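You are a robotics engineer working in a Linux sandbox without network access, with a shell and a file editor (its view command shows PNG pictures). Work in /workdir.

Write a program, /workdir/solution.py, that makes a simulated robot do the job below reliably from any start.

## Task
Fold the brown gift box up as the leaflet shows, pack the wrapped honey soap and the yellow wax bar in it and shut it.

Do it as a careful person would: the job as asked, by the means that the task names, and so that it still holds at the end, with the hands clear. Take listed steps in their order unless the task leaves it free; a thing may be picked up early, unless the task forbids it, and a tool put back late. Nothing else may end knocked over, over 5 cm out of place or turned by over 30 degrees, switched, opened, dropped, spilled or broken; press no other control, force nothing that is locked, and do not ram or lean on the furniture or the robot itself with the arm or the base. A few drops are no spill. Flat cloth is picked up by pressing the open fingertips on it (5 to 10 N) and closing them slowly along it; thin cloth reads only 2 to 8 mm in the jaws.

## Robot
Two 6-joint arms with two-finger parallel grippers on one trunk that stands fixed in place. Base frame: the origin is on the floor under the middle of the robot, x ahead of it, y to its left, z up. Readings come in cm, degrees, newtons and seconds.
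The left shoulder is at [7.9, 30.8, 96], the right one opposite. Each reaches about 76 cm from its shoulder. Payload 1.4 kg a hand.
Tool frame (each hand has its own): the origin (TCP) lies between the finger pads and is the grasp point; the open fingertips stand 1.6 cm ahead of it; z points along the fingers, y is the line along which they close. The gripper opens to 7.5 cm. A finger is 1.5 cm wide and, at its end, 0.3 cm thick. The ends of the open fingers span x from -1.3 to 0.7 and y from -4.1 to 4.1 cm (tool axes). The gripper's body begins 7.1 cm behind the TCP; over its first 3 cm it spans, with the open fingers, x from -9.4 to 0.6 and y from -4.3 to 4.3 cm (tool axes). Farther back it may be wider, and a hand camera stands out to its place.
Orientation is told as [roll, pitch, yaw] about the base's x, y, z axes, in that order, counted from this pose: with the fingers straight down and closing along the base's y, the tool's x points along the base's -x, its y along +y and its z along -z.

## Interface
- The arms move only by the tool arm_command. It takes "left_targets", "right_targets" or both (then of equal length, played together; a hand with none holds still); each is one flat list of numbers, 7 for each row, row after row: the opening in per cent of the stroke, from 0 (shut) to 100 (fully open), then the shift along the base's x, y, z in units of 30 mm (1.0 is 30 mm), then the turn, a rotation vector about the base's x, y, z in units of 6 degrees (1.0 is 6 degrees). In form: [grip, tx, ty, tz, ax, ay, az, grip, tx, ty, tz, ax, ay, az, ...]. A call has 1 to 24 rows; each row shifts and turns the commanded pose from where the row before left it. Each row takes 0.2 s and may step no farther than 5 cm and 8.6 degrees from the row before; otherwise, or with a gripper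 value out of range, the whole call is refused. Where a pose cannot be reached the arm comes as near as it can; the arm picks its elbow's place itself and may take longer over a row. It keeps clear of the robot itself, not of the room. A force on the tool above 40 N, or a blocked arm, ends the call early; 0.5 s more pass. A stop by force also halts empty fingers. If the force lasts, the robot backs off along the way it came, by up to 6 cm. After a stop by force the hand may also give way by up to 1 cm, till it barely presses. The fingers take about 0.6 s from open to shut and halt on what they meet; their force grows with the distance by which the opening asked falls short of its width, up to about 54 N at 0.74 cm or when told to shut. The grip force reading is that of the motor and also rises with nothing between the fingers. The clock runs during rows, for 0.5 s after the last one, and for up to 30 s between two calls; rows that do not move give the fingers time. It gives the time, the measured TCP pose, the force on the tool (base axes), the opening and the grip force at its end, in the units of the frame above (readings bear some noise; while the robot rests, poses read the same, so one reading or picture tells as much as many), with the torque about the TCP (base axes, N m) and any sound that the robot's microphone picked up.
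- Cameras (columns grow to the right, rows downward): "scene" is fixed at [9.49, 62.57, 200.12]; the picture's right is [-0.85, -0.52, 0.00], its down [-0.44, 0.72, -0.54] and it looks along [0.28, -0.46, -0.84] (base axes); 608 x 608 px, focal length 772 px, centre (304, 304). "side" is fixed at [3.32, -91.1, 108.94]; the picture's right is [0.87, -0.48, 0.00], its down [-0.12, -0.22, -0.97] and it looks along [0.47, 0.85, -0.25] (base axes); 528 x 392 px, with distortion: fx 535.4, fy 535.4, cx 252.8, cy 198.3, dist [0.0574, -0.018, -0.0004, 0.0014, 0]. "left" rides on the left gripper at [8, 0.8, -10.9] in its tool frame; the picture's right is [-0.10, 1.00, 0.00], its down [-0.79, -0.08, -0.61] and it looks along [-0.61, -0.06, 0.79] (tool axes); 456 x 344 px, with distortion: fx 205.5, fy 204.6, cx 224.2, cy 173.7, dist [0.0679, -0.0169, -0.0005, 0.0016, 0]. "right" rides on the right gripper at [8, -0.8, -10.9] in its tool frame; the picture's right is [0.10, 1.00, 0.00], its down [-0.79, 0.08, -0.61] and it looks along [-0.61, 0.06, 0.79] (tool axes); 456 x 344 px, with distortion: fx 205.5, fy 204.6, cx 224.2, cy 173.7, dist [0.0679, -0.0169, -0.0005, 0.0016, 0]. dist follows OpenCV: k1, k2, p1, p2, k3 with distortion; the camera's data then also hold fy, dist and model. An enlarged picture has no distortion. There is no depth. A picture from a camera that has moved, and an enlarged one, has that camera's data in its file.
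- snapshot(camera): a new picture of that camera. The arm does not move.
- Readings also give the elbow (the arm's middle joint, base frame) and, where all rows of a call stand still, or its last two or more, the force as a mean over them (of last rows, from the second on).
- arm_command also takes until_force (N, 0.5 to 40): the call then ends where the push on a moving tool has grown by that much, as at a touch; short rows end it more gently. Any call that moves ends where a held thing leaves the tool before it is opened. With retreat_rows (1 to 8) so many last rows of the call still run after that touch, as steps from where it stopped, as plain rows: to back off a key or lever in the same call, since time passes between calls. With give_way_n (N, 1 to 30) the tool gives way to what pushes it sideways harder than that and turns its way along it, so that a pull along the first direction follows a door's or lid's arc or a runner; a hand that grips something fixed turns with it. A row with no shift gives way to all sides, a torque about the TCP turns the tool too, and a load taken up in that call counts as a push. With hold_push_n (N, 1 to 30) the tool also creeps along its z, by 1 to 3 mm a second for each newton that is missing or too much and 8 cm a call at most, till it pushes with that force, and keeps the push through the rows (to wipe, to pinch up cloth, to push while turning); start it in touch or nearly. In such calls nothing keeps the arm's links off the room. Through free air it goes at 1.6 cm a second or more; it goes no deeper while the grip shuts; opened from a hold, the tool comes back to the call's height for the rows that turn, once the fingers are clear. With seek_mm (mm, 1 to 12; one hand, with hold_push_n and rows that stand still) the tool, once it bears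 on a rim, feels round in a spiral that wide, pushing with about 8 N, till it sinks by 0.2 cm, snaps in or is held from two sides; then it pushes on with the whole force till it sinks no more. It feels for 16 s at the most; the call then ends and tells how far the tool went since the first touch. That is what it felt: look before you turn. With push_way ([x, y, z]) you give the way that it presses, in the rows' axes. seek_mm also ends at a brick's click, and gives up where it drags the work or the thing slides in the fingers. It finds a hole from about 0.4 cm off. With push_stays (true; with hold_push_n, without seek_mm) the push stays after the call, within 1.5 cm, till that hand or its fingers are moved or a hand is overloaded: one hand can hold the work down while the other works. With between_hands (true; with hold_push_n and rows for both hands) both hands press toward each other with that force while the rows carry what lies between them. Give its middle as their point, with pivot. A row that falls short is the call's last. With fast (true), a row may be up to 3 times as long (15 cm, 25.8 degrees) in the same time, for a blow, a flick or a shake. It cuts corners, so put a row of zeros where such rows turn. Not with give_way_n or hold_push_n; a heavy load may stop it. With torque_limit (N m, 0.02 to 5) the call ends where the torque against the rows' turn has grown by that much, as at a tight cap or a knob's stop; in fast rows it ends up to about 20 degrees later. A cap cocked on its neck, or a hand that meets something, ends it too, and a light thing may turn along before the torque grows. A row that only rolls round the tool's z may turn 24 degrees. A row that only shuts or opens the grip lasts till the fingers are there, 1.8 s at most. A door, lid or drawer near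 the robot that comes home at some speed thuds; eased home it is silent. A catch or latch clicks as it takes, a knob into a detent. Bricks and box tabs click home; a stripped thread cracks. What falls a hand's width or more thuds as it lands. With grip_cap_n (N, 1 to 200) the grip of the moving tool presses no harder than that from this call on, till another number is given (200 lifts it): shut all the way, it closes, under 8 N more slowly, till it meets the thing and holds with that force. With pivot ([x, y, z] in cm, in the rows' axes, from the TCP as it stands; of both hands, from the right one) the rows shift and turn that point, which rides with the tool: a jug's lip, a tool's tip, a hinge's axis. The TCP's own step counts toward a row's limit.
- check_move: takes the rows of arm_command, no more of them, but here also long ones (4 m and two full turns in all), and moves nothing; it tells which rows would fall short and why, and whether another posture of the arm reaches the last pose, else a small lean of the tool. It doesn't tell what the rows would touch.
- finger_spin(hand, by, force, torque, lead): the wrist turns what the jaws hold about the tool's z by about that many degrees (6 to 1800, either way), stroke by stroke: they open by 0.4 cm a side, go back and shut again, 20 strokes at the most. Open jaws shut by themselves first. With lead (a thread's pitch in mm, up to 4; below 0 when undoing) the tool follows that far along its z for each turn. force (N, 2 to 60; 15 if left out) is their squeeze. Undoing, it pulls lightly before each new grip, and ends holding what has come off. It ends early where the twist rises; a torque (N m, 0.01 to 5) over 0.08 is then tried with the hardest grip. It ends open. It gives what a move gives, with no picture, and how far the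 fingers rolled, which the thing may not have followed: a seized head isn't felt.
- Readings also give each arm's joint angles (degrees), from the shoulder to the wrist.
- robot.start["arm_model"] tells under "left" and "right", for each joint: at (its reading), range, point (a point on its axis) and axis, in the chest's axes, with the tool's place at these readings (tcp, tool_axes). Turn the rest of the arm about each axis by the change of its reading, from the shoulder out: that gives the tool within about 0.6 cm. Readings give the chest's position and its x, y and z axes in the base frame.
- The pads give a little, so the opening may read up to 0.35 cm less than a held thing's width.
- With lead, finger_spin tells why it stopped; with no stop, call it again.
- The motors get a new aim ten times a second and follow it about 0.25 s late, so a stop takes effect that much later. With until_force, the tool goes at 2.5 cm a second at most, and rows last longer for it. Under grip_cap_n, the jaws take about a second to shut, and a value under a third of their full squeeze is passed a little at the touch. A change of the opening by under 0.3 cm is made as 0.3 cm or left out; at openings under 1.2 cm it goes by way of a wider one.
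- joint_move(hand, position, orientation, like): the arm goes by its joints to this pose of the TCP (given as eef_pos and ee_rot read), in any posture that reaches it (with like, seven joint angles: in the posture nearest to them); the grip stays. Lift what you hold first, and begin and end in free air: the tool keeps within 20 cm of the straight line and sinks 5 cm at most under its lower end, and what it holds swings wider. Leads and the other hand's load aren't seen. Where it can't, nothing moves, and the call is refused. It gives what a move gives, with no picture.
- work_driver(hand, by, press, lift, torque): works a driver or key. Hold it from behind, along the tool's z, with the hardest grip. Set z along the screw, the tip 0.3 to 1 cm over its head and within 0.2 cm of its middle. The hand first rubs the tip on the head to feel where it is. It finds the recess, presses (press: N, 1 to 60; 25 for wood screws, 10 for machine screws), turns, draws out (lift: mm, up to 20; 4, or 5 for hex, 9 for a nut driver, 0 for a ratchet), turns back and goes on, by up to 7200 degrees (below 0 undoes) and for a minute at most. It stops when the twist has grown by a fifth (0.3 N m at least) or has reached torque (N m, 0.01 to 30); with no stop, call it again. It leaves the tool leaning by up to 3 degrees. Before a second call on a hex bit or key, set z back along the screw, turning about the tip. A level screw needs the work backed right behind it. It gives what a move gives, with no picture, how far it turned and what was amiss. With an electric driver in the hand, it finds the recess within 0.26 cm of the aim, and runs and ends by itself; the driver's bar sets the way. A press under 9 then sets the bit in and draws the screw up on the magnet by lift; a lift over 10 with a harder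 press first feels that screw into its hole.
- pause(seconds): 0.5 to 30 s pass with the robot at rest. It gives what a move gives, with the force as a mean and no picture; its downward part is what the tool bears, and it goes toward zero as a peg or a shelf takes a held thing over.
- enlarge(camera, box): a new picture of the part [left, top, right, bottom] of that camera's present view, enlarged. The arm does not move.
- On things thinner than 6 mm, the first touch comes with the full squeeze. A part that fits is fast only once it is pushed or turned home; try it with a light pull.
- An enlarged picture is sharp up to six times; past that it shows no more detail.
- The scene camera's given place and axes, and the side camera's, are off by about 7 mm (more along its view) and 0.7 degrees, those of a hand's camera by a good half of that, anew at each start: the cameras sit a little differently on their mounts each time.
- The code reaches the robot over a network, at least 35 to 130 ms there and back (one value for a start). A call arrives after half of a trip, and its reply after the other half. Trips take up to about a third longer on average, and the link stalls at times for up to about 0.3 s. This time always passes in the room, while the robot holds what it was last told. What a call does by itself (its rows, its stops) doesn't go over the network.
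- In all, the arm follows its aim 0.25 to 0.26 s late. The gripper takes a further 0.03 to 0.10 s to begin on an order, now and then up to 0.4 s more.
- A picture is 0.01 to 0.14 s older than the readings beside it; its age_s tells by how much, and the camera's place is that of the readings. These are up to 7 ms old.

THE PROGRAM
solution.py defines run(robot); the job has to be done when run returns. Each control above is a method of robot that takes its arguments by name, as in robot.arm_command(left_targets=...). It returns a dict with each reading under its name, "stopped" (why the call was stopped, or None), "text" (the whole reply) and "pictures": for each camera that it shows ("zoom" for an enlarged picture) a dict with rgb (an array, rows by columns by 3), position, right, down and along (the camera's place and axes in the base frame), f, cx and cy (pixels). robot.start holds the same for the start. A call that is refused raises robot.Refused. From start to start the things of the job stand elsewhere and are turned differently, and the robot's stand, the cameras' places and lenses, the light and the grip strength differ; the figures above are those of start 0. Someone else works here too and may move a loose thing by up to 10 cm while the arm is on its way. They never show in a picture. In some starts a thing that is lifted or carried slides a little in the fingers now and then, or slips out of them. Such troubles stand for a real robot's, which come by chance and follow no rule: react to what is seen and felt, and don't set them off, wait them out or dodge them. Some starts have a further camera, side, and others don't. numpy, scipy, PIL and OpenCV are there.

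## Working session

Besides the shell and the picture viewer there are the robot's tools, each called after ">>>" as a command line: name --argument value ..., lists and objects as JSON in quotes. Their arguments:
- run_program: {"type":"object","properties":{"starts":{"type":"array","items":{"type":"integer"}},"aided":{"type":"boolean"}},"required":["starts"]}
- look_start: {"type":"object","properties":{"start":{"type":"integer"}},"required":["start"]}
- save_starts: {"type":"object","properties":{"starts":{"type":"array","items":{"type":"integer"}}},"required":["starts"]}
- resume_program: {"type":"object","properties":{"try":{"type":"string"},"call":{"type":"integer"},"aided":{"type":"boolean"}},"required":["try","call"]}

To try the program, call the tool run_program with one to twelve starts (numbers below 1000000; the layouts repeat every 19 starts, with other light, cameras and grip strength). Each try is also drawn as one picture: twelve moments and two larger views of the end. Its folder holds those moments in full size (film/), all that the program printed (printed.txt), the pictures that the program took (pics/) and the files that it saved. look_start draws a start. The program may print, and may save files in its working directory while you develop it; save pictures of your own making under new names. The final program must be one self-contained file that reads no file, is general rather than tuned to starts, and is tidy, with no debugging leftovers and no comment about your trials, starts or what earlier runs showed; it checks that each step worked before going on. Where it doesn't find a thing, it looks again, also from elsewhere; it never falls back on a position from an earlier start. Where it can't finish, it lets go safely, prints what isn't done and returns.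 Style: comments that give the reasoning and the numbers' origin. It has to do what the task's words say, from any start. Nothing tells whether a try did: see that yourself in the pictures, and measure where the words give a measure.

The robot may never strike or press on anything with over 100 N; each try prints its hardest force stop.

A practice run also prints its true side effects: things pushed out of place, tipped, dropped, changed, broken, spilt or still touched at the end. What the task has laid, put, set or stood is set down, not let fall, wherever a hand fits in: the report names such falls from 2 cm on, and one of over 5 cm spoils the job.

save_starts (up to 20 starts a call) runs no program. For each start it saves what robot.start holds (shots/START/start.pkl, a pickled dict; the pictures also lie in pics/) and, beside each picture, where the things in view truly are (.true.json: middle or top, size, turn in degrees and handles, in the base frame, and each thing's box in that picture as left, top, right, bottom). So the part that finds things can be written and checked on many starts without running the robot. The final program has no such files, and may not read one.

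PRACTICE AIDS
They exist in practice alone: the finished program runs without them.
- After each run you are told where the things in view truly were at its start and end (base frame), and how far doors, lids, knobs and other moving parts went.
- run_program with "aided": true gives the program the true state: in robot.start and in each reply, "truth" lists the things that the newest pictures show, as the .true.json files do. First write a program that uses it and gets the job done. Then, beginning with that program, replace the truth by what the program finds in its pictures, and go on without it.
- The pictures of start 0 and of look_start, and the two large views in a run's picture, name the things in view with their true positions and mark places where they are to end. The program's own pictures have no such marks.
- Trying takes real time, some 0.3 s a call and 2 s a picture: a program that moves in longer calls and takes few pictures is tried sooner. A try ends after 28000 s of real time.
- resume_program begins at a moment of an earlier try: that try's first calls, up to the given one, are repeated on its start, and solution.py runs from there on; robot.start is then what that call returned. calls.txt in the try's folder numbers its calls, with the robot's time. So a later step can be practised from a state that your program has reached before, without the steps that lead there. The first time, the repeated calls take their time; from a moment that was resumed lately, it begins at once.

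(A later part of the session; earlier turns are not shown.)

```bash
cd /workdir && cat fin/55_arrange.py fin/70_pack.py
```

```text
# ======================================================================================
# Arranging the table. The hands lean well only from their own sides, so the blank is
# folded in two places: first with its lid to one side, then turned with its lid far.
# ======================================================================================

FLAT_RIM = RIM_POINT[::4] * (1, 1, 0)
BASE_RIM = RIM_POINT[np.abs(RIM_POINT[:, 1]) < 5.6][::3] * (1, 1, 0)    # with both walls up
# Spots to press on: the middles of the larger panels.
PRESS_SPOTS = np.array([(u * s, v, CARD) for s in (1, -1) for u, v in (
    (5, -8.5), (5, 0), (5, 8.5), (4.5, 17), (4, 25), (11.3, -8.3), (11.3, 8.3), (10.8, 17.5),
    (12.5, 0), (19, 0))])
PACKING_LEANS = (33, 30, 36, 26)    # at which the hand fits between the front wall and the lid


def route(table, start, goal, rim, middle=ZERO):
    """Poses from start to goal that keep a rim off the leaflet, and what that way costs.
    The way may bulge to any side."""
    turn, a, b = wrap(yaw_of(goal) - yaw_of(start)), apply(start, middle), apply(goal, middle)
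    shares = np.linspace(0, 1, 2 + int(norm(b - a) / 1.2 + abs(turn) / 4))
    straight = np.array([shifted(about(a, Z, s * turn), s * (b - a)) @ start for s in shares])
    rims, bow = np.array([apply(m, rim) for m in straight]), sin(180 * shares)[:, None]

    def cost(bulge):
        room = table.room(rims + (bow * bulge)[:, None]).min(axis=1)
        inside = table.inside(a + shares[:, None] * (b - a) + bow * bulge)
        return (np.mean(np.maximum(1.5 - room, 0) ** 2) * 10 + np.mean(np.maximum(7 - inside, 0) ** 2)
                + 0.1 * norm(bulge))

    bulge = min(block((-5, -2.5, 0, 3), (-6, -3, 0, 3, 6), (0,)), key=cost)
    return [shifted(m, k * bulge) for m, k in zip(straight, bow)], cost(bulge)


def choose_places(table, box):
    """Where to fold the walls, and where to do the rest: the poses that suit the arms best,
    with the floor on the table and room behind the box."""
    def second_cost(x):
        room = table.room(block((x + 6,), (-12, -6, 0, 6, 12), (0,))).min()
        return abs(x - 38) + 2 * max(0, 11 - room) + 3 * max(0, 8 - table.inside(x * X))

    second = on_table(min(np.arange(35, 40.1, 0.5), key=second_cost), 0, -90)

    def first_cost(place):
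        return (0.3 * abs(place[0, 3] - 33) + max(0, 8 - table.inside(place[:3, 3]))
                + 0.04 * abs(wrap(yaw_of(place) - yaw_of(box)))
                + route(table, box, place, FLAT_RIM, CENTROID)[1]
                + route(table, place, second, BASE_RIM)[1])

    return min((on_table(x, 0, yaw) for x in (31.5, 33, 34.5) for yaw in (5, 175)), key=first_cost), second


def pointing(arm, place):
    """The shut fingertip at a place. The farther that is, the more the hand has to lean."""
    away = (place - arm.points[1]) * (1, 1, 0)
    bearing = np.degrees(np.arctan2(away[1], away[0]))
    lean = np.interp(norm(away), (25, 40, 50, 60, 68), (0, 8, 20, 34, 43))
    return tool_at(place, rot(Z, bearing) @ rot(Y, -lean) @ rot(Z, -0.55 * bearing) @ DOWN)


def drag(hands, tracks):
    """Press a fingertip of each given arm on something and move it along its track. The pads
    grip (friction 1) better than things do on the cloth (0.7)."""
    paths = {arm: [pointing(arm, place) for place in track] for arm, track in tracks.items()}

    def all_move(waypoints, step):
        first, *second = (waypoints(arm, path) for arm, path in paths.items())
        hands.move(next(iter(paths)), *first, beside=sum(second, []), step=step)

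    def pulling(arm, path):
        return [To(m, force=6 * (0.7 * way - Z)) for m, way in zip(path[1:], unit(np.diff(tracks[arm], axis=0)))]

    for arm in paths:
        arm.bias = np.zeros(6)
    all_move(lambda arm, path: [To(shifted(path[0], 7 * Z), 0, ZERO, TIP)], 3)
    all_move(lambda arm, path: [shifted(path[0], Z)], 2)
    all_move(lambda arm, path: [path[0], To(force=-6 * Z)], 0.4)
    all_move(pulling, 3)
    # Lift from where the fingers are, not from where they were aimed, or they drag on.
    all_move(lambda arm, path: [To(hands.where(arm), force=-6 * Z), To(force=ZERO),
                                shifted(hands.where(arm), Z), shifted(hands.where(arm), 9 * Z)], 3)


def plan_stroke(job, way):
    """Two fingertip tracks, far apart, that carry the blank along as much of a way as can be."""
    hands, table = job.hands, job.table
    tracks = np.stack([apply(m, PRESS_SPOTS) for m in way], axis=1)
    usable = (table.inside(tracks) > 2.5) & (table.room(tracks) > 11) & (tracks[..., 0] > 26)
    left, right = (usable & (norm(tracks[..., :2] - arm.points[1, :2]) < 58)
                   & (arm.side * tracks[..., 1] > -9) for arm in hands.arms)
    apart = tracks[:, None, :, 1] - tracks[None, :, :, 1]
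    # The fingers creep over the card, so a stroke of more than some 15 cm might leave it.
    counts = np.cumprod(left[:, None] & right[None] & (apart > 19), axis=2)[..., :14].sum(axis=2)
    merit = counts + 0.2 * np.minimum(norm(tracks[:, None, 0] - tracks[None, :, 0]), 32)
    for best in np.argsort(-merit, axis=None)[:25]:
        pair = np.unravel_index(best, merit.shape)
        count = counts[pair]
        stroke = {arm: tracks[i, :count] for arm, i in zip(hands.arms, pair)}
        if count > 1 and all(arm.reaches([pointing(arm, p) for p in track[::-3]] + [pointing(arm, track[0])])
                             for arm, track in stroke.items()):
            return stroke, way[count - 1]
    raise Trouble("the hands find no hold on the blank")


def place_blank(job, goal, leeway=1):
    hands, eyes = job.hands, job.eyes
    for _ in range(12):
        miss = difference(goal, eyes.box)
        if norm(miss[:3]) < 1.2 * leeway and abs(miss[5]) < 4 * leeway:
            return
        stroke, end = plan_stroke(job, route(job.table, eyes.box, goal, FLAT_RIM, CENTROID)[0])
        log("stroke", *[t[i][:2] for t in stroke.values() for i in (0, -1)], "to", end[:2, 3], yaw_of(end))  #DEV
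        drag(hands, stroke)
        eyes.expect(end)
        eyes.look(moved=3)
    raise Trouble("the blank does not follow the fingers")


def grasp_on(bar, flip, lean):
    """The hand's pose in a bar's frame: across its width, the fingertips 0.75 over its bottom."""
    return tool_at((0.75 - bar.size[2] / 2) * Z, rot(Z, flip) @ rot(Y, -lean) @ DOWN)


def nearer_arm(hands, bar):
    return hands.left if bar.pose[1, 3] > 0 else hands.right


def footprint(bar, place):
    """The first two coordinates of the bar's four corners."""
    return apply(place, block((-1, 1), (-1, 1), (0,)) * bar.size / 2)[:, :2]


def in_box(job, bar):
    middle = apply(inverse(job.eyes.box), bar.pose[:3, 3])
    return bool(job.locked) and (np.abs(middle[:2]) < (SIDE, WALL)).all()


def plan_grasp(job, bar, leans, onward):
    """A grasp that is in reach, as are the poses to which onward(grasp) carries the bar."""
    arm = nearer_arm(job.hands, bar)
    for flip in sorted((0, 180), key=lambda flip: abs(wrap(yaw_of(bar.pose) + flip))):
        for lean in leans if abs(wrap(yaw_of(bar.pose) + flip)) < 100 else ():
            grasp = grasp_on(bar, flip, lean)
            poses = [m @ grasp for m in [shifted(bar.pose, 7 * Z), bar.pose] + onward(grasp)]
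            body = np.array([apply(m, hand_parts(OPEN)[2]) for m in poses[:2]])
            if job.table.room(body).min() > -2 and job.hands.can_follow(arm, poses):
                return grasp
    return None


def peer_into_box(job, arm):
    """Pictures, among them one of the box's whole floor. For that the hand has to be turned,
    which it does beside the box, where its fins clear the lid."""
    x, y = job.eyes.box[0, 3] - 4.5, arm.side * job.eyes.box[1, 3]
    beside = hand_pose(arm, x, y + 27, 15, 8, 10, 85)
    job.hands.travel(arm, To(beside, OPEN), hand_pose(arm, x, y + 9, 12, 8, 10, 85))
    job.eyes.glance()
    job.hands.travel(arm, beside)
    park(job.hands, arm)
    return job.eyes.pictures


def look_for(job, bar, within=15):
    """Find a bar from where the hands are, else from a few other places at their own sides."""
    hands, eyes = job.hands, job.eyes
    arm = nearer_arm(hands, bar) if bar.pose is not None else hands.left
    if bar.find([eyes.shoot(arm.name)], eyes.shape, within):
        return
    park(hands, *hands.arms)
    pictures = [eyes.shoot("scene", np.array([45, 0, TABLE]), 60)]
    for arm in (arm, hands.other(arm)):
        for place in SIDE_VIEWS:
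            if bar.find(pictures, eyes.shape):
                return park(hands, *hands.arms)
            hands.travel(arm, hand_pose(arm, *place))
            pictures.append(eyes.shoot(arm.name))
        park(hands, arm)
        if job.locked:
            pictures += peer_into_box(job, arm)
    if not bar.find(pictures, eyes.shape):
        raise Trouble(f"the {bar.name} was not found")


def pick_up(job, bar, leans, onward, gap=OPEN):
    """Grip a bar where it lies. Returns the arm and the grasp, or None if none is in reach."""
    hands = job.hands
    for _ in range(4):
        arm, before = nearer_arm(hands, bar), bar.pose
        grasp = plan_grasp(job, bar, leans, onward)
        if grasp is None:
            return None
        # Someone may move the bar meanwhile, so look again from right above it. In the box
        # it can't be seen well from there, but it can't have gone far either.
        hover = shifted(bar.pose @ grasp, 7 * Z)
        arch = min(8, norm(difference(hover, arm.aim.pose)[:2]) / 2)
        hands.travel(arm, To(blend(arm.aim.pose, shifted(hover, arch * Z), 0.7), gap, ZERO, TIP), hover)
        if not in_box(job, bar):
            look_for(job, bar)
        if bar.pose[:3, 0] @ before[:3, 0] < 0:
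            bar.pose = bar.pose @ pose(rot(Z, 180))
        miss = difference(shifted(bar.pose @ grasp, 7 * Z), arm.aim.pose)
        if norm(miss[:3]) > 1.5 or norm(miss[3:]) > 12:
            continue
        hands.move(arm, shifted(bar.pose @ grasp, 2.5 * Z), step=1.5)
        hands.settle(arm)
        hands.move(arm, bar.pose @ grasp, step=0.8)
        hands.settle(arm)
        if abs(hands.grip(arm, 0, 20) - bar.size[1]) < 0.6:
            arm.trail = [arm.aim.pose]
            return arm, grasp
        let_loose(hands, arm, gap)
        look_for(job, bar)
    raise Trouble(f"the {bar.name} could not be gripped")


def carry(job, arm, bar, grasp, places, step):
    """Take the bar in the jaws through these places."""
    for place in places:
        job.hands.move(arm, place @ grasp, step=step)
        if job.hands.gap(arm) < bar.size[1] - 0.6:
            raise Trouble(f"the {bar.name} slipped out")
        arm.trail.append(arm.aim.pose)
        bar.pose = place
    job.hands.settle(arm)


def let_loose(hands, arm, gap):
    arm.trail = []
    hands.grip(arm, min(gap, OPEN))
    hands.travel(arm, shifted(arm.aim.pose, 7 * Z), step=1.5)


def in_the_way(job, bar):
    """Does the bar lie where the card or the hands will come low over the table?"""
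    zone = block(np.arange(22, 56), np.arange(-33, 34), (TABLE,))
    return bar.distance(zone).min() < 1 or bar.distance(job.swept).min() < 2.5


def spare_places(job, bar):
    """Places at the bar's side of the table that are out of the way, the handiest first."""
    side, trial = nearer_arm(job.hands, bar).side, copy(bar)
    others = np.array([b.pose[:3, 3] for b in job.bars if b is not bar])
    spots = block(np.arange(30, 58, 2), side * np.arange(24, 50, 1.5), (TABLE,))
    for spot in sorted(spots, key=lambda spot: norm(spot - (40, side * 39, TABLE))):
        trial.pose = bar.lying(*spot[:2], 0)
        if (job.table.inside(spot) > 5 and job.table.room(spot) > 13 and norm(others - spot).min() > 12
                and not in_the_way(job, trial)):
            yield trial.pose


def draw_aside(job, bar):
    """Where a bar can't be gripped, draw it toward the hand's side with a fingertip on its top."""
    arm, top = nearer_arm(job.hands, bar), apply(bar.pose, bar.size * Z / 2)
    pull = unit((np.array([42, 32 * arm.side, 0]) - top) * (1, 1, 0))
    drag(job.hands, {arm: top + np.arange(0, 10, 1.2)[:, None] * pull})
    bar.pose = shifted(bar.pose, 8 * pull)
    look_for(job, bar)
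    park(job.hands, arm)


def set_aside(job, bar):
    """Carry a bar, a centimetre over the table, to where it is out of the way and lies straight."""
    hands = job.hands
    place = next(spare_places(job, bar), None)
    if place is None:
        raise Trouble(f"there is no room for the {bar.name}")

    def onward(grasp):
        goal = place @ pose(rot(Z, 0 if grasp[1, 1] > 0 else 180))
        return [shifted(blend(bar.pose, goal, share), Z) for share in np.linspace(0, 1, 5)] + [goal]

    held = pick_up(job, bar, (12, 0, 24, 32), onward)
    if not held:
        return draw_aside(job, bar)
    arm, grasp = held
    *over, goal = onward(grasp)
    carry(job, arm, bar, grasp, over, 2)
    carry(job, arm, bar, grasp, [goal], 0.4)
    let_loose(hands, arm, bar.size[1] + 1.6)
    look_for(job, bar)
    park(hands, arm)


def arrange(job):
    """Find everything, set the bars aside and bring the blank to its first place."""
    hands, eyes = job.hands, job.eyes
    pictures = survey(hands, eyes, moved=30)
    job.table = Table(pictures, eyes.shape)
    eyes.ignore_floor(job.table.near_edge)
    job.bars = both_bars(job.table)
    for bar in job.bars:
        if not bar.find(pictures, eyes.shape):
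            look_for(job, bar)
    first, job.place = choose_places(job.table, eyes.box)
    job.first_place = first
    log("places", first[:2, 3], yaw_of(first), job.place[:2, 3])  #DEV
    job.swept = np.concatenate(
        [apply(m, FLAT_RIM) for m in route(job.table, eyes.box, first, FLAT_RIM, CENTROID)[0]]
        + [apply(m, BASE_RIM) for m in route(job.table, first, job.place, BASE_RIM)[0]])
    for bar in job.bars:
        for _ in range(4):
            if not in_the_way(job, bar) and plan_grasp(job, bar, PACKING_LEANS, lambda grasp: []) is not None:
                break
            set_aside(job, bar)
    eyes.look(moved=1)
    place_blank(job, first)
    # The fine work is done here, so this is where the arms should be known best.
    survey(hands, eyes, moved=0.3)
    place_blank(job, first)
    eyes.begin_folding()


# ======================================================================================
# Packing. The bars lie side by side, front to back, clear of the wings and the tuck.
# ======================================================================================

def packed(job, bar):
    """The wings come down as far in as u = 7.1, the tuck as far as v = -4.7."""
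    if bar not in job.laid_in:
        return False
    u, v = footprint(bar, job.laid_in[bar]).T
    return np.abs(u).max() < 6.9 and v.min() > -4.7 and v.max() < WALL + 1


def slot_for(job, bar):
    """The u at which to lay a bar: on the side where it comes from, unless that is taken.
    It leaves 2 cm between the bars, for a finger."""
    taken = [place[0, 3] for other, place in job.laid_in.items() if other is not bar]
    return -np.sign(taken[0] if taken else nearer_arm(job.hands, bar).side) * (5.35 - bar.size[1] / 2)


def follow_box(job):
    for bar, place in job.laid_in.items():
        bar.pose = job.eyes.box @ place


def check_contents(job, arm):
    """See where the bars that were laid in lie now."""
    pictures = peer_into_box(job, arm)
    follow_box(job)
    for bar in list(job.laid_in):
        del job.laid_in[bar]
        if not bar.find(pictures, job.eyes.shape, within=12):
            look_for(job, bar)
        if in_box(job, bar):
            job.laid_in[bar] = inverse(job.eyes.box) @ bar.pose


def pack(job):
    """Lay the next bar in, or lay one again that lies badly."""
    hands, eyes = job.hands, job.eyes
    put_back(job)
    follow_box(job)
    bar = next(bar for bar in job.bars if not packed(job, bar))
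    job.laid_in.pop(bar, None)
    slot, side, inside = slot_for(job, bar), nearer_arm(hands, bar).side, in_box(job, bar)
    if not inside and (np.abs(footprint(bar, inverse(eyes.box) @ bar.pose)) - (SIDE, WALL)).max(axis=1).min() < 5:
        return draw_aside(job, bar)     # there is no room for a finger between it and the box

    def way(grasp):
        """Low over the table till near the box, over its side wall, and down its middle."""
        return [eyes.box @ pose(rot(Z, 90 if grasp[1, 1] > 0 else -90), (u, v, w + bar.size[2] / 2))
                for u, v, w in ((-side * 21, -1.5, 1), (-side * 19, -1.5, 8.3), (slot, -1.5, 8.3), (slot, 0, 7.8),
                                (slot, 0, 1.2), (slot, 0.35, 0.8), (slot, 0.35, CARD))]

    def onward(grasp):
        return [shifted(bar.pose, Z)] + way(grasp)[4 * inside:]

    held = pick_up(job, bar, PACKING_LEANS, onward, bar.size[1] + 1.4 if inside else OPEN)
    if not held:
        return set_aside(job, bar)
    arm, grasp = held
    carry(job, arm, bar, grasp, onward(grasp)[:2], 2)
    if not inside:
        eyes.glance()       # someone may have moved the box meanwhile
        carry(job, arm, bar, grasp, way(grasp)[1:4], 2)
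    carry(job, arm, bar, grasp, way(grasp)[4:6], 1)
    carry(job, arm, bar, grasp, way(grasp)[6:], 0.3)
    arm.trail = []
    hands.grip(arm, bar.size[1] + 1)
    job.laid_in[bar] = inverse(eyes.box) @ bar.pose
    hands.travel(arm, *[place @ grasp for place in way(grasp)[4:0:-1]], step=1.5)
    check_contents(job, arm)
    eyes.look()
```

```bash
cd /workdir && cat fin/10_geom.py fin/20_card.py fin/30_arm.py
```

```text
import re
from collections import namedtuple
from copy import copy
from functools import partial

import cv2
import numpy as np
from scipy.ndimage import distance_transform_edt, map_coordinates
from scipy.spatial.transform import Rotation

# ======================================================================================
# Geometry. Lengths are in cm, angles in degrees, forces in N; a pose is a 4x4 matrix.
# ======================================================================================

X, Y, Z = np.eye(3)
ZERO = np.zeros(3)
DOWN = np.diag([-1.0, 1.0, -1.0])   # the tool's axes at roll = pitch = yaw = 0
TABLE = 74.0                        # height of the table top


def sin(deg):
    return np.sin(np.radians(deg))


def cos(deg):
    return np.cos(np.radians(deg))


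def norm(v):
    return np.linalg.norm(v, axis=-1)


def unit(v):
    return v / (norm(v)[..., None] + 1e-12)


def wrap(deg, period=360):
    return (deg + period / 2) % period - period / 2


def polar(centre, deg, radius):
    return centre[0] + radius * cos(deg), centre[1] + radius * sin(deg)


def rot(axis, deg):
    """Rotation matrix about a unit axis."""
    x, y, z = axis
    skew = np.array([[0, -z, y], [z, 0, -x], [-y, x, 0]])
    return np.eye(3) + sin(deg) * skew + (1 - cos(deg)) * skew @ skew


def from_rotvec(v):
    return rot(unit(v), norm(v))


def axes(z, x):
    """Rotation matrix with the given z axis, and its x axis as near to x as can be."""
    z = unit(z)
    x = unit(x - z * (x @ z))
    return np.stack([x, np.cross(z, x), z], axis=1)


def pose(rotation=np.eye(3), position=ZERO):
    m = np.eye(4)
    m[:3, :3], m[:3, 3] = rotation, position
    return m


def on_table(x, y, yaw):
    return pose(rot(Z, yaw), (x, y, TABLE))


def yaw_of(m):
    return np.degrees(np.arctan2(m[1, 0], m[0, 0]))


def apply(m, points):
    return np.asarray(points, float) @ m[:3, :3].T + m[:3, 3]


def inverse(m):
    return pose(m[:3, :3].T, -m[:3, :3].T @ m[:3, 3])


def shifted(m, by):
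    return pose(m[:3, :3], m[:3, 3] + by)


def about(point, axis, deg):
    """The motion that turns about a line."""
    r = rot(axis, deg)
    return pose(r, point - r @ point)


def difference(a, b):
    """Shift and rotation vector that take pose b to pose a."""
    turn = Rotation.from_matrix(a[:3, :3] @ b[:3, :3].T).as_rotvec(degrees=True)
    return np.r_[a[:3, 3] - b[:3, 3], turn]


def nudged(m, by):
    """Pose m moved by such a shift and rotation vector."""
    return pose(from_rotvec(by[3:]) @ m[:3, :3], m[:3, 3] + by[:3])


def blend(a, b, share):
    return nudged(a, share * difference(b, a))


def squared_up(columns, position):
    """A pose from axes that were rounded for printing."""
    u, _, vt = np.linalg.svd(np.array(columns, float).T)
    return pose(u @ vt, position)


def camera_pose(data):
    return squared_up([data["right"], data["down"], data["along"]], data["position"])


# ======================================================================================
# The card: a mailer blank of 17 stiff panels. Its frame lies on the table under the
# middle of the floor panel: u to the right, v toward the lid, w up. The outline and the
# creases are those of the flat blank, measured in pictures from straight above.
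# ======================================================================================

CARD = 0.28                                  # thickness
SIDE, WALL, HEIGHT = 9.33, 5.4, 6.3          # half length, half width, height of the box
LID, TUCK, TUCK_END = 11.69, 22.16, 27.94    # v of the lid's and tuck's creases, and its end
WING = 8.17                                  # u of the wings' creases
CENTROID = np.array([0, 5.6, 0])             # of the flat blank

Panel = namedtuple("Panel", "parent point axis outline")


def blank_panels():
    """Each panel with its crease; a positive angle folds it toward the box's inside."""
    def panel(parent, point, axis, outline):
        return Panel(parent, np.array([*point, CARD / 2]), np.array([*axis, 0.0]),
                     np.array(outline, float))

    def both_sides(half):
        return half + [(-u, v) for u, v in half[::-1]]

    panels = {
        # The floor's own "crease" is its back edge, about which the whole box can tip.
        "floor": panel(None, (0, WALL), (-1, 0), both_sides([(SIDE, -WALL), (SIDE, WALL)])),
        "front": panel("floor", (0, -WALL), (-1, 0), both_sides(
            [(0.01, -10.63), (0.55, -10.78), (0.98, -11.2), (1.09, -11.71), (9.05, -11.71),
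             (9.05, -WALL)])),
        "back": panel("floor", (0, WALL), (1, 0), both_sides([(9.05, WALL), (9.05, 11.75)])),
        "lid": panel("back", (0, LID), (1, 0), both_sides([(8.3, LID), (8.3, 22.25)])),
        "tuck": panel("lid", (0, TUCK), (1, 0), both_sides(
            [(7.77, TUCK), (7.77, 25.78), (7.62, 26.55), (7.05, 27.35), (6.42, 27.76),
             (5.55, TUCK_END)])),
    }
    ear = [(9, 5.77), (13.65, 5.77), (14.02, 6.17), (14.02, 9.94), (11.48, 11.37), (9, 11.53)]
    right_hand_flaps = (
        ("front ear", "front", 9.0, [(u, -v) for u, v in ear]),
        ("back ear", "back", 9.0, ear),
        ("outer", "floor", SIDE, [(SIDE, -5.42), (9.95, -5.56), (15.72, -5.56), (15.72, 5.56),
                                  (9.95, 5.56), (SIDE, 5.42)]),
        ("top", "outer", 15.63, [(15.63, -5.12), (16.31, -5.1), (16.31, 5.1), (15.63, 5.12)]),
        ("inner", "top", 16.31, [(16.31, -5.1), (22.48, -4.82), (22.48, -3.93), (22.78, -3.68),
                                 (22.78, -2), (22.48, -1.78), (22.48, 1.78), (22.78, 2),
                                 (22.78, 3.68), (22.48, 3.93), (22.48, 4.82), (16.31, 5.1)]),
        ("wing", "lid", WING, [(WING, 12.05), (9.12, 12.16), (9.98, 12.5), (10.92, 13.12),
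                               (11.85, 14), (12.82, 15.2), (13.63, 16.46), (13.63, 19.66),
                               (WING, 21.66)]),
    )
    for side, sign in (("right ", 1), ("left ", -1)):
        for name, parent, u, outline in right_hand_flaps:
            panels[side + name] = panel(parent if parent in panels else side + parent,
                                        (sign * u, 0), (0, -sign), np.array(outline) * (sign, 1))
    return panels


PANELS = blank_panels()
INDEX = {name: i for i, name in enumerate(PANELS)}


def panel_frames(shape):
    """Where each panel is. A shape is x, y and yaw of the card, then each panel's angle."""
    frames = []
    for panel, angle in zip(PANELS.values(), shape[3:]):
        parent = frames[INDEX[panel.parent]] if panel.parent else on_table(*shape[:3])
        frames.append(parent @ about(panel.point, panel.axis, angle))
    return np.array(frames)


def carried_by():
    """[i, j]: does panel i move when crease j folds?"""
    table = np.eye(len(PANELS), dtype=bool)
    for i, panel in enumerate(PANELS.values()):
        if panel.parent:
            table[i] |= table[INDEX[panel.parent]]
    return table


def rim_points(outlines, step):
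    """Points along outlines: the outline's number, the point, the outward direction."""
    rows = []
    for i, corners in enumerate(outlines):
        following = np.roll(corners, -1, axis=0)
        sense = np.sign(np.sum(corners[:, 0] * following[:, 1] - corners[:, 1] * following[:, 0]))
        for a, b in zip(corners, following):
            du, dv = sense * unit(b - a)
            count = int(norm(b - a) / step + 0.2)
            rows += [(i, *(a + (b - a) * (k + 0.5) / count), CARD / 2, dv, -du, 0)
                     for k in range(count)]
    rows = np.array(rows)
    return rows[:, 0].astype(int), rows[:, 1:4], rows[:, 4:]


def panel_charts():
    """For each panel, which cells of 0.5 mm it covers; the flat blank fits in +-30 cm."""
    charts = np.zeros((len(PANELS), 1201, 1201), np.uint8)
    for chart, panel in zip(charts, PANELS.values()):
        cv2.fillPoly(chart, [np.round(panel.outline * 20 + 600).astype(np.int32)], 1)
    return charts > 0


CARRIED_BY = carried_by()
RIM_STEP = 0.6
RIM_PANEL, RIM_POINT, RIM_OUT = rim_points([p.outline for p in PANELS.values()], RIM_STEP)
CHARTS = panel_charts()


def first_hit(frames, eye, rays):
    """How many ray lengths from the eye each ray first meets the card (inf: never)."""
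    rotations = frames[:, :3, :3]
    origin = np.einsum("pi,pij->pj", eye - frames[:, :3, 3], rotations)
    local = rays @ rotations
    far = (CARD / 2 - origin[:, 2:]) / (local[..., 2] + 1e-9)
    cell = np.clip((origin[:, None, :2] + far[..., None] * local[..., :2]) * 20 + 600.5, 0, 1200)
    cell = cell.astype(int)
    inside = CHARTS[np.arange(len(frames))[:, None], cell[..., 1], cell[..., 0]]
    return np.where(inside & (far > 0), far, np.inf).min(axis=0)


# ======================================================================================
# The arms. Their readings are off by up to 1.5 cm and 6 degrees and their joints are soft,
# so every move is planned in true poses and turned into commands through a model.
# ======================================================================================

TIP = np.array([0.05, 0, 1.6])      # the shut fingers' end, in the tool frame
OPEN = 7.5                          # the jaws' widest gap

# Degrees per N m: the give of the motors' position loops (80 and 10 N m/rad), which the
# readings show, and that of the gears behind them, which they don't.
MOTOR_GIVE = np.degrees(1 / np.array([80, 80, 80, 10, 10, 10]))
GEAR_GIVE = np.array([0.095, 0.095, 0.095, 0.33, 0.33, 0.33])
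FRICTION_LAG = np.array([0.06, 0.25, 0.12, 0.12, 0.2, 0.08])     # degrees that a joint trails

# An arm's 22 unknown errors and their spread: the joints' zeros, the mount of the arm and
# that of its camera (a shift and a turn each), and the sag of joints 2 to 5 per N m of
# their load. PLAY is what is left over at each joint from one pose to the next.
ARM_ERRORS = np.r_[np.zeros(18), 0.03, 0.04, 0.3, 0.35]
ARM_SPREAD = np.r_[1.5, 1.5, 1.5, 2, 2.5, 2.5, 0.6, 0.6, 0.6, 1.2, 1.2, 0.5,
                   0.6, 0.4, 0.4, 0.6, 0.6, 0.6, 0.05, 0.05, 0.1, 0.15]
PLAY = np.array([0.15, 0.12, 0.15, 0.25, 0.25, 0.25])

# One waypoint: the tool's true pose, the jaws' gap, the force to push with and the point of
# the tool that pushes. What is left out stays as it was.
To = namedtuple("To", "pose gap force point", defaults=(None,) * 4)
# One row: the same, with the joints, the way each last moved, how far beyond them the motors
# are aimed, and the pose that is commanded for that.
Aim = namedtuple("Aim", "pose gap force point joints way lead command")


class Trouble(Exception):
    """A step did not go as planned."""


def tool_at(place, rotation, point=TIP):
    """The pose that puts a point of the tool at a place."""
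    return pose(rotation, place - rotation @ point)


def block(xs, ys, zs):
    return np.array([(x, y, z) for x in xs for y in ys for z in zs], float)


def hand_parts(gap):
    """The hand as convex parts, with a margin: two fins, the body, the camera's stick."""
    fins = [np.r_[block((-0.8, 1), (s * (gap / 2 - 0.25), s * (gap / 2 + 0.5)), (1.9,)),
                  block((-7.3, 1), (s * (gap / 2 - 0.25), s * (gap / 2 + 2.4)), (-5.4,))]
            for s in (-1, 1)]
    return fins + [block((-9.9, 1), (-4.8, 4.8), (-5.4, -11)),
                   block((0, 10.5), (-2.5, 2.5), (-9.5, -14))]


class Arm:
    def __init__(self, start, name):
        self.name, self.side = name, 1 if name == "left" else -1
        model, chest = start["arm_model"][name], np.array(start["chest position"])
        self.used = [0, 1, 3, 4, 5, 6]      # the third of the seven readings is no joint
        self.zero, self.limits, points, directions = (
            np.array(model[key], float)[self.used] for key in ("at", "range", "point", "axis"))
        self.points, self.directions = points + chest, unit(directions)
        self.tool = squared_up(model["tool_axes"], np.array(model["tcp"]) + chest)
        self.camera = inverse(self.read_pose(start)) @ camera_pose(start["pictures"][name])
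        self.errors = ARM_ERRORS.copy()
        self.aim = Aim(None, OPEN, ZERO, TIP, None, None, None, None)
        self.halt(start)
        self.stopped = False    # since a stop, the commanded pose is known only roughly
        self.trail = []         # the poses through which a bar in the jaws has come

    def read_pose(self, reading):
        turn = Rotation.from_euler("xyz", reading[self.name + "_ee_rot"], degrees=True)
        return pose(turn.as_matrix() @ DOWN, reading[self.name + "_eef_pos"])

    def read_joints(self, reading):
        return np.array(reading[self.name + "_joint angles"])[self.used]

    def recount(self, reading):
        """In free air the command lies just the friction's lag beyond the reading."""
        self.aim = self.aim._replace(command=self.chain(self.read_joints(reading) + self.aim.lead)[0])

    def halt(self, reading):
        """After a stop the robot counts on from where it stands."""
        self.aim = self.aim._replace(force=ZERO, point=TIP)
        self.aim = self.aim._replace(pose=self.true_pose(reading), joints=self.read_joints(reading),
                                     way=np.zeros(6), lead=np.zeros(6), command=self.read_pose(reading))
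        self.bias = np.zeros(6)

    def chain(self, joints):
        """The tool's pose as the robot reckons it, and each joint's place and axis."""
        m, points, directions = np.eye(4), [], []
        for point, direction, turn in zip(self.points, self.directions, joints - self.zero):
            points.append(apply(m, point))
            directions.append(m[:3, :3] @ direction)
            m = m @ about(point, direction, turn)
        return m @ self.tool, np.array(points), np.array(directions)

    def jacobian(self, joints, point=ZERO):
        tool, points, directions = self.chain(joints)
        return np.r_[np.radians(np.cross(directions, apply(tool, point) - points)).T, directions.T]

    def torques(self, joints, force, point):
        return np.degrees(force @ self.jacobian(joints, point)[:3]) / 100

    def model(self, joints, errors):
        """The tool's true pose at these joint readings, with nothing pushing on it."""
        tool, points, directions = self.chain(joints)
        # Rough masses (kg) of the links; the fitted sag takes up their error.
        centres = np.r_[(points[1:3] + points[2:4]) / 2, points[4:], [apply(tool, (-4.4, 0, -9))]]
        masses = np.triu(np.ones((4, 5))) * (1.4, 1, 0.45, 0.4, 0.7)
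        levers = masses @ centres - masses.sum(axis=1)[:, None] * points[1:5]
        load = 0.098 * (levers[:, 0] * directions[1:5, 1] - levers[:, 1] * directions[1:5, 0])
        tool = self.chain(joints + errors[:6] + np.r_[0, errors[18:] * load, 0])[0]
        middle = pose(position=(35, 0, 80))
        return nudged(middle, errors[6:12]) @ inverse(middle) @ tool

    def locator(self, reading):
        """The tool's true pose at this reading, as a function of the arm's errors."""
        joints = self.read_joints(reading)
        rounding = inverse(self.chain(joints)[0]) @ self.read_pose(reading)
        joints = joints - GEAR_GIVE * self.torques(joints, self.aim.force, self.aim.point)
        return lambda errors: self.model(joints, errors) @ rounding

    def true_pose(self, reading):
        return self.locator(reading)(self.errors)

    def solve(self, goal, joints, point=TIP):
        """Joints that bring the tool to a true pose, and by how much they miss (cm, degrees).
        At a joint's limit the turn gives way, not the point."""
        low, high = self.limits[:, 0] + 2, self.limits[:, 1] - 2
        weight = np.array([1, 1, 1, 0.02, 0.02, 0.02])
        for _ in range(25):
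            now = self.model(joints, self.errors)
            miss = np.r_[apply(goal, point) - apply(now, point), difference(goal, now)[3:]]
            if np.abs(miss).max() < 0.03:
                break
            slope = self.jacobian(joints, point) * weight[:, None]
            for _ in range(3):
                step = np.linalg.solve(slope.T @ slope + 1e-6 * np.eye(6), slope.T @ (miss * weight))
                blocked = ((joints <= low) & (step < 0)) | ((joints >= high) & (step > 0))
                if not blocked.any():
                    break
                slope[:, blocked] = 0
            if np.abs(step).max() < 0.01:
                break
            joints = np.clip(joints + step * min(1, 15 / np.abs(step).max()), low, high)
        return joints, norm(miss[:3]), norm(miss[3:])

    def reaches(self, poses, lean=1):
        """The joints at each pose of a path, or None if one of them is out of reach."""
        joints, path = np.array([-20 * self.side, 30, 80, 40, 80, -20 * self.side]), []
        for goal in poses:
            joints, miss, turn = self.solve(goal, joints)
            if miss > 0.1 or turn > lean:
                return None
            path.append(joints)
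        return path

    def plan(self, waypoints, step, turn, slack):
        """Rows through the waypoints, which may be missed by slack cm. A force is made by
        aiming as far beyond the pose as the joints give under it."""
        rows, last = [], self.aim
        for to in waypoints:
            to = to if isinstance(to, To) else To(to)
            goal, gap, force, point = (old if new is None else new for new, old in zip(to, last))
            span = difference(goal, last.pose)
            count = int(max(norm(span[:3]) / step, norm(span[3:]) / turn,
                            norm(force - last.force) / 3) + 0.999) or 1
            first = last
            for share in np.arange(1, count + 1) / count:
                now, push = nudged(first.pose, share * span), first.force + share * (force - first.force)
                joints, miss, lean = self.solve(now, last.joints, point)
                if miss > slack or lean > 40:
                    raise Trouble(f"the {self.name} hand cannot reach {np.round(now[:3, 3])}")
                way = np.clip(last.way + (joints - last.joints) / 0.3, -1, 1)
                lead = (self.bias + way * FRICTION_LAG
                        + (MOTOR_GIVE + GEAR_GIVE) * self.torques(joints, push, point))
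                last = Aim(self.model(joints, self.errors) if max(miss, lean) > 0.1 else now,
                           first.gap + share * (gap - first.gap), push, point, joints, way, lead,
                           self.chain(np.clip(joints + lead, *self.limits.T))[0])
                rows.append(last)
        return rows


class Hands:
    """Moves both arms and keeps the newest readings."""

    def __init__(self, robot):
        self.robot, self.reading, self.clicks = robot, robot.start, 0
        self.left, self.right = self.arms = Arm(robot.start, "left"), Arm(robot.start, "right")

    def other(self, arm):
        return self.right if arm is self.left else self.left

    def call(self, control, **arguments):
        reply = getattr(self.robot, control)(**arguments)
        dev_call(self, control, reply)  #DEV
        if "left_eef_pos" in reply:
            self.reading = reply
        self.clicks += sum(line.count("click") for line in re.findall(r"heard:.*", reply["text"]))
        return reply

    def where(self, arm):
        return arm.true_pose(self.reading)

    def gap(self, arm):
        return self.reading[arm.name + "_gripper_width"]

    def wait(self, seconds):
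        self.call("pause", seconds=seconds)

    @staticmethod
    def row(gap, change):
        return [float(np.clip(100 * gap / OPEN, 0, 100)), *map(float, change / (3, 3, 3, 6, 6, 6))]

    def move(self, arm, *waypoints, beside=(), step=3.0, turn=7.5, slack=0.5, **options):
        """Move an arm through waypoints, at most step cm and turn degrees a row; the other
        arm goes through the waypoints beside at the same time."""
        plans = {arm: arm.plan(waypoints, step, turn, slack)}
        if beside:
            plans[self.other(arm)] = self.other(arm).plan(beside, step, turn, slack)
        count = max(map(len, plans.values()))
        plans = {a: rows + rows[-1:] * (count - len(rows)) for a, rows in plans.items()}
        at, hitches = 0, 0
        while at < count:
            targets, sent = {a.name + "_targets": [] for a in plans}, []
            before = [a.aim for a in self.arms]
            while at < count and len(sent) < 24:
                changes = {a: difference(rows[at].command, a.aim.command) for a, rows in plans.items()}
                parts = 1 + int(max(max(norm(c[:3]) / 4.8, norm(c[3:]) / 8.4) for c in changes.values()))
                for a, change in changes.items():
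                    a.aim = plans[a][at]._replace(command=nudged(a.aim.command, change / parts))
                    targets[a.name + "_targets"] += self.row(a.aim.gap, change / parts)
                sent.append((at, {a: a.aim for a in plans}))
                at += parts == 1
            try:
                reply = self.call("arm_command", **targets, **options)
            except self.robot.Refused as refusal:
                self.left.aim, self.right.aim = before
                raise Trouble(f"the move was refused: {refusal}")
            short = re.search(r"out of reach.*?row (\d+).*short by ([\d.]+) cm", reply["text"])
            if not (reply["stopped"] or short):
                continue
            # Card that touches both fingers counts as held, and ends the call when it slides
            # off them. That is no trouble, as it is with a bar.
            slid = not arm.trail and "left the tool" in reply["text"] and re.search(r"in row (\d+)", reply["text"])
            hitches += 1
            self.left.stopped = self.right.stopped = True
            if hitches > 8 or (reply["stopped"] and not slid):
                for a in self.arms:
                    a.halt(reply)
                raise Trouble(f"the move was stopped: {reply['stopped'] or 'out of reach'}")
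            # The call ended in that row, and the robot counts on from where it has got to.
            at, aims = sent[min(int((slid or short).group(1)), len(sent)) - 1]
            at += not slid
            for a in self.arms:
                a.aim = aims.get(a, a.aim)
                if slid:
                    plans.setdefault(a, [a.aim] * count)
                    a.aim = a.aim._replace(command=a.read_pose(reply))
                elif f"{a.name} hand out of reach" in reply["text"]:
                    a.recount(reply)
            if not slid and float(short.group(2)) > slack + 1:
                raise Trouble("the hands are in each other's way or too near the robot")

    def grip(self, arm, gap, force=200):
        """Open or shut the jaws, wait till they rest, and tell their gap."""
        for _ in range(3):
            before = self.gap(arm)
            self.move(arm, To(gap=gap), grip_cap_n=force)
            if abs(self.gap(arm) - before) < 0.1 or abs(self.gap(arm) - gap) < 0.15:
                break
        return self.gap(arm)

    def lag(self, arm):
        """From where the pushing point is to where it should be."""
        return apply(arm.aim.pose, arm.aim.point) - apply(self.where(arm), arm.aim.point)

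    def steer(self, arm, gain):
        """Make the next rows allow for a share of what the arm now lags behind."""
        miss = difference(arm.aim.pose, self.where(arm))
        arm.bias = arm.bias + gain * np.linalg.solve(arm.jacobian(arm.aim.joints), miss)

    def settle(self, arm, rounds=1):
        """In free air, take out the few millimetres by which friction stops the arm short."""
        for _ in range(rounds):
            if norm(self.lag(arm)) > 0.08:
                self.steer(arm, 1)
                self.move(arm, To())

    def push_along(self, arm, waypoints, each=2, step=0.6, gain=0.7):
        """Move against the card's resistance, correcting the lag on the way."""
        for i in range(0, len(waypoints), each):
            self.move(arm, *waypoints[i:i + each], step=step)
            dev_lag(self, arm)  #DEV
            self.steer(arm, gain)

    def travel(self, arm, *waypoints, step=3.0):
        """Move through free air: corrections that were made elsewhere no longer hold."""
        arm.bias = np.zeros(6)
        self.move(arm, *waypoints, step=step, slack=6)

    def can_follow(self, arm, poses, lean=1):
        """Are these poses in reach one after the other, and clear of the robot itself?"""
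        path = arm.reaches(poses, lean)
        if path is None:
            return False
        rows, last = [], arm.aim.command
        for joints in path:
            command = arm.chain(joints)[0]
            rows += self.row(arm.aim.gap, difference(command, last))
            last = command
        return "short" not in self.call("check_move", **{arm.name + "_targets": rows})["text"]
```

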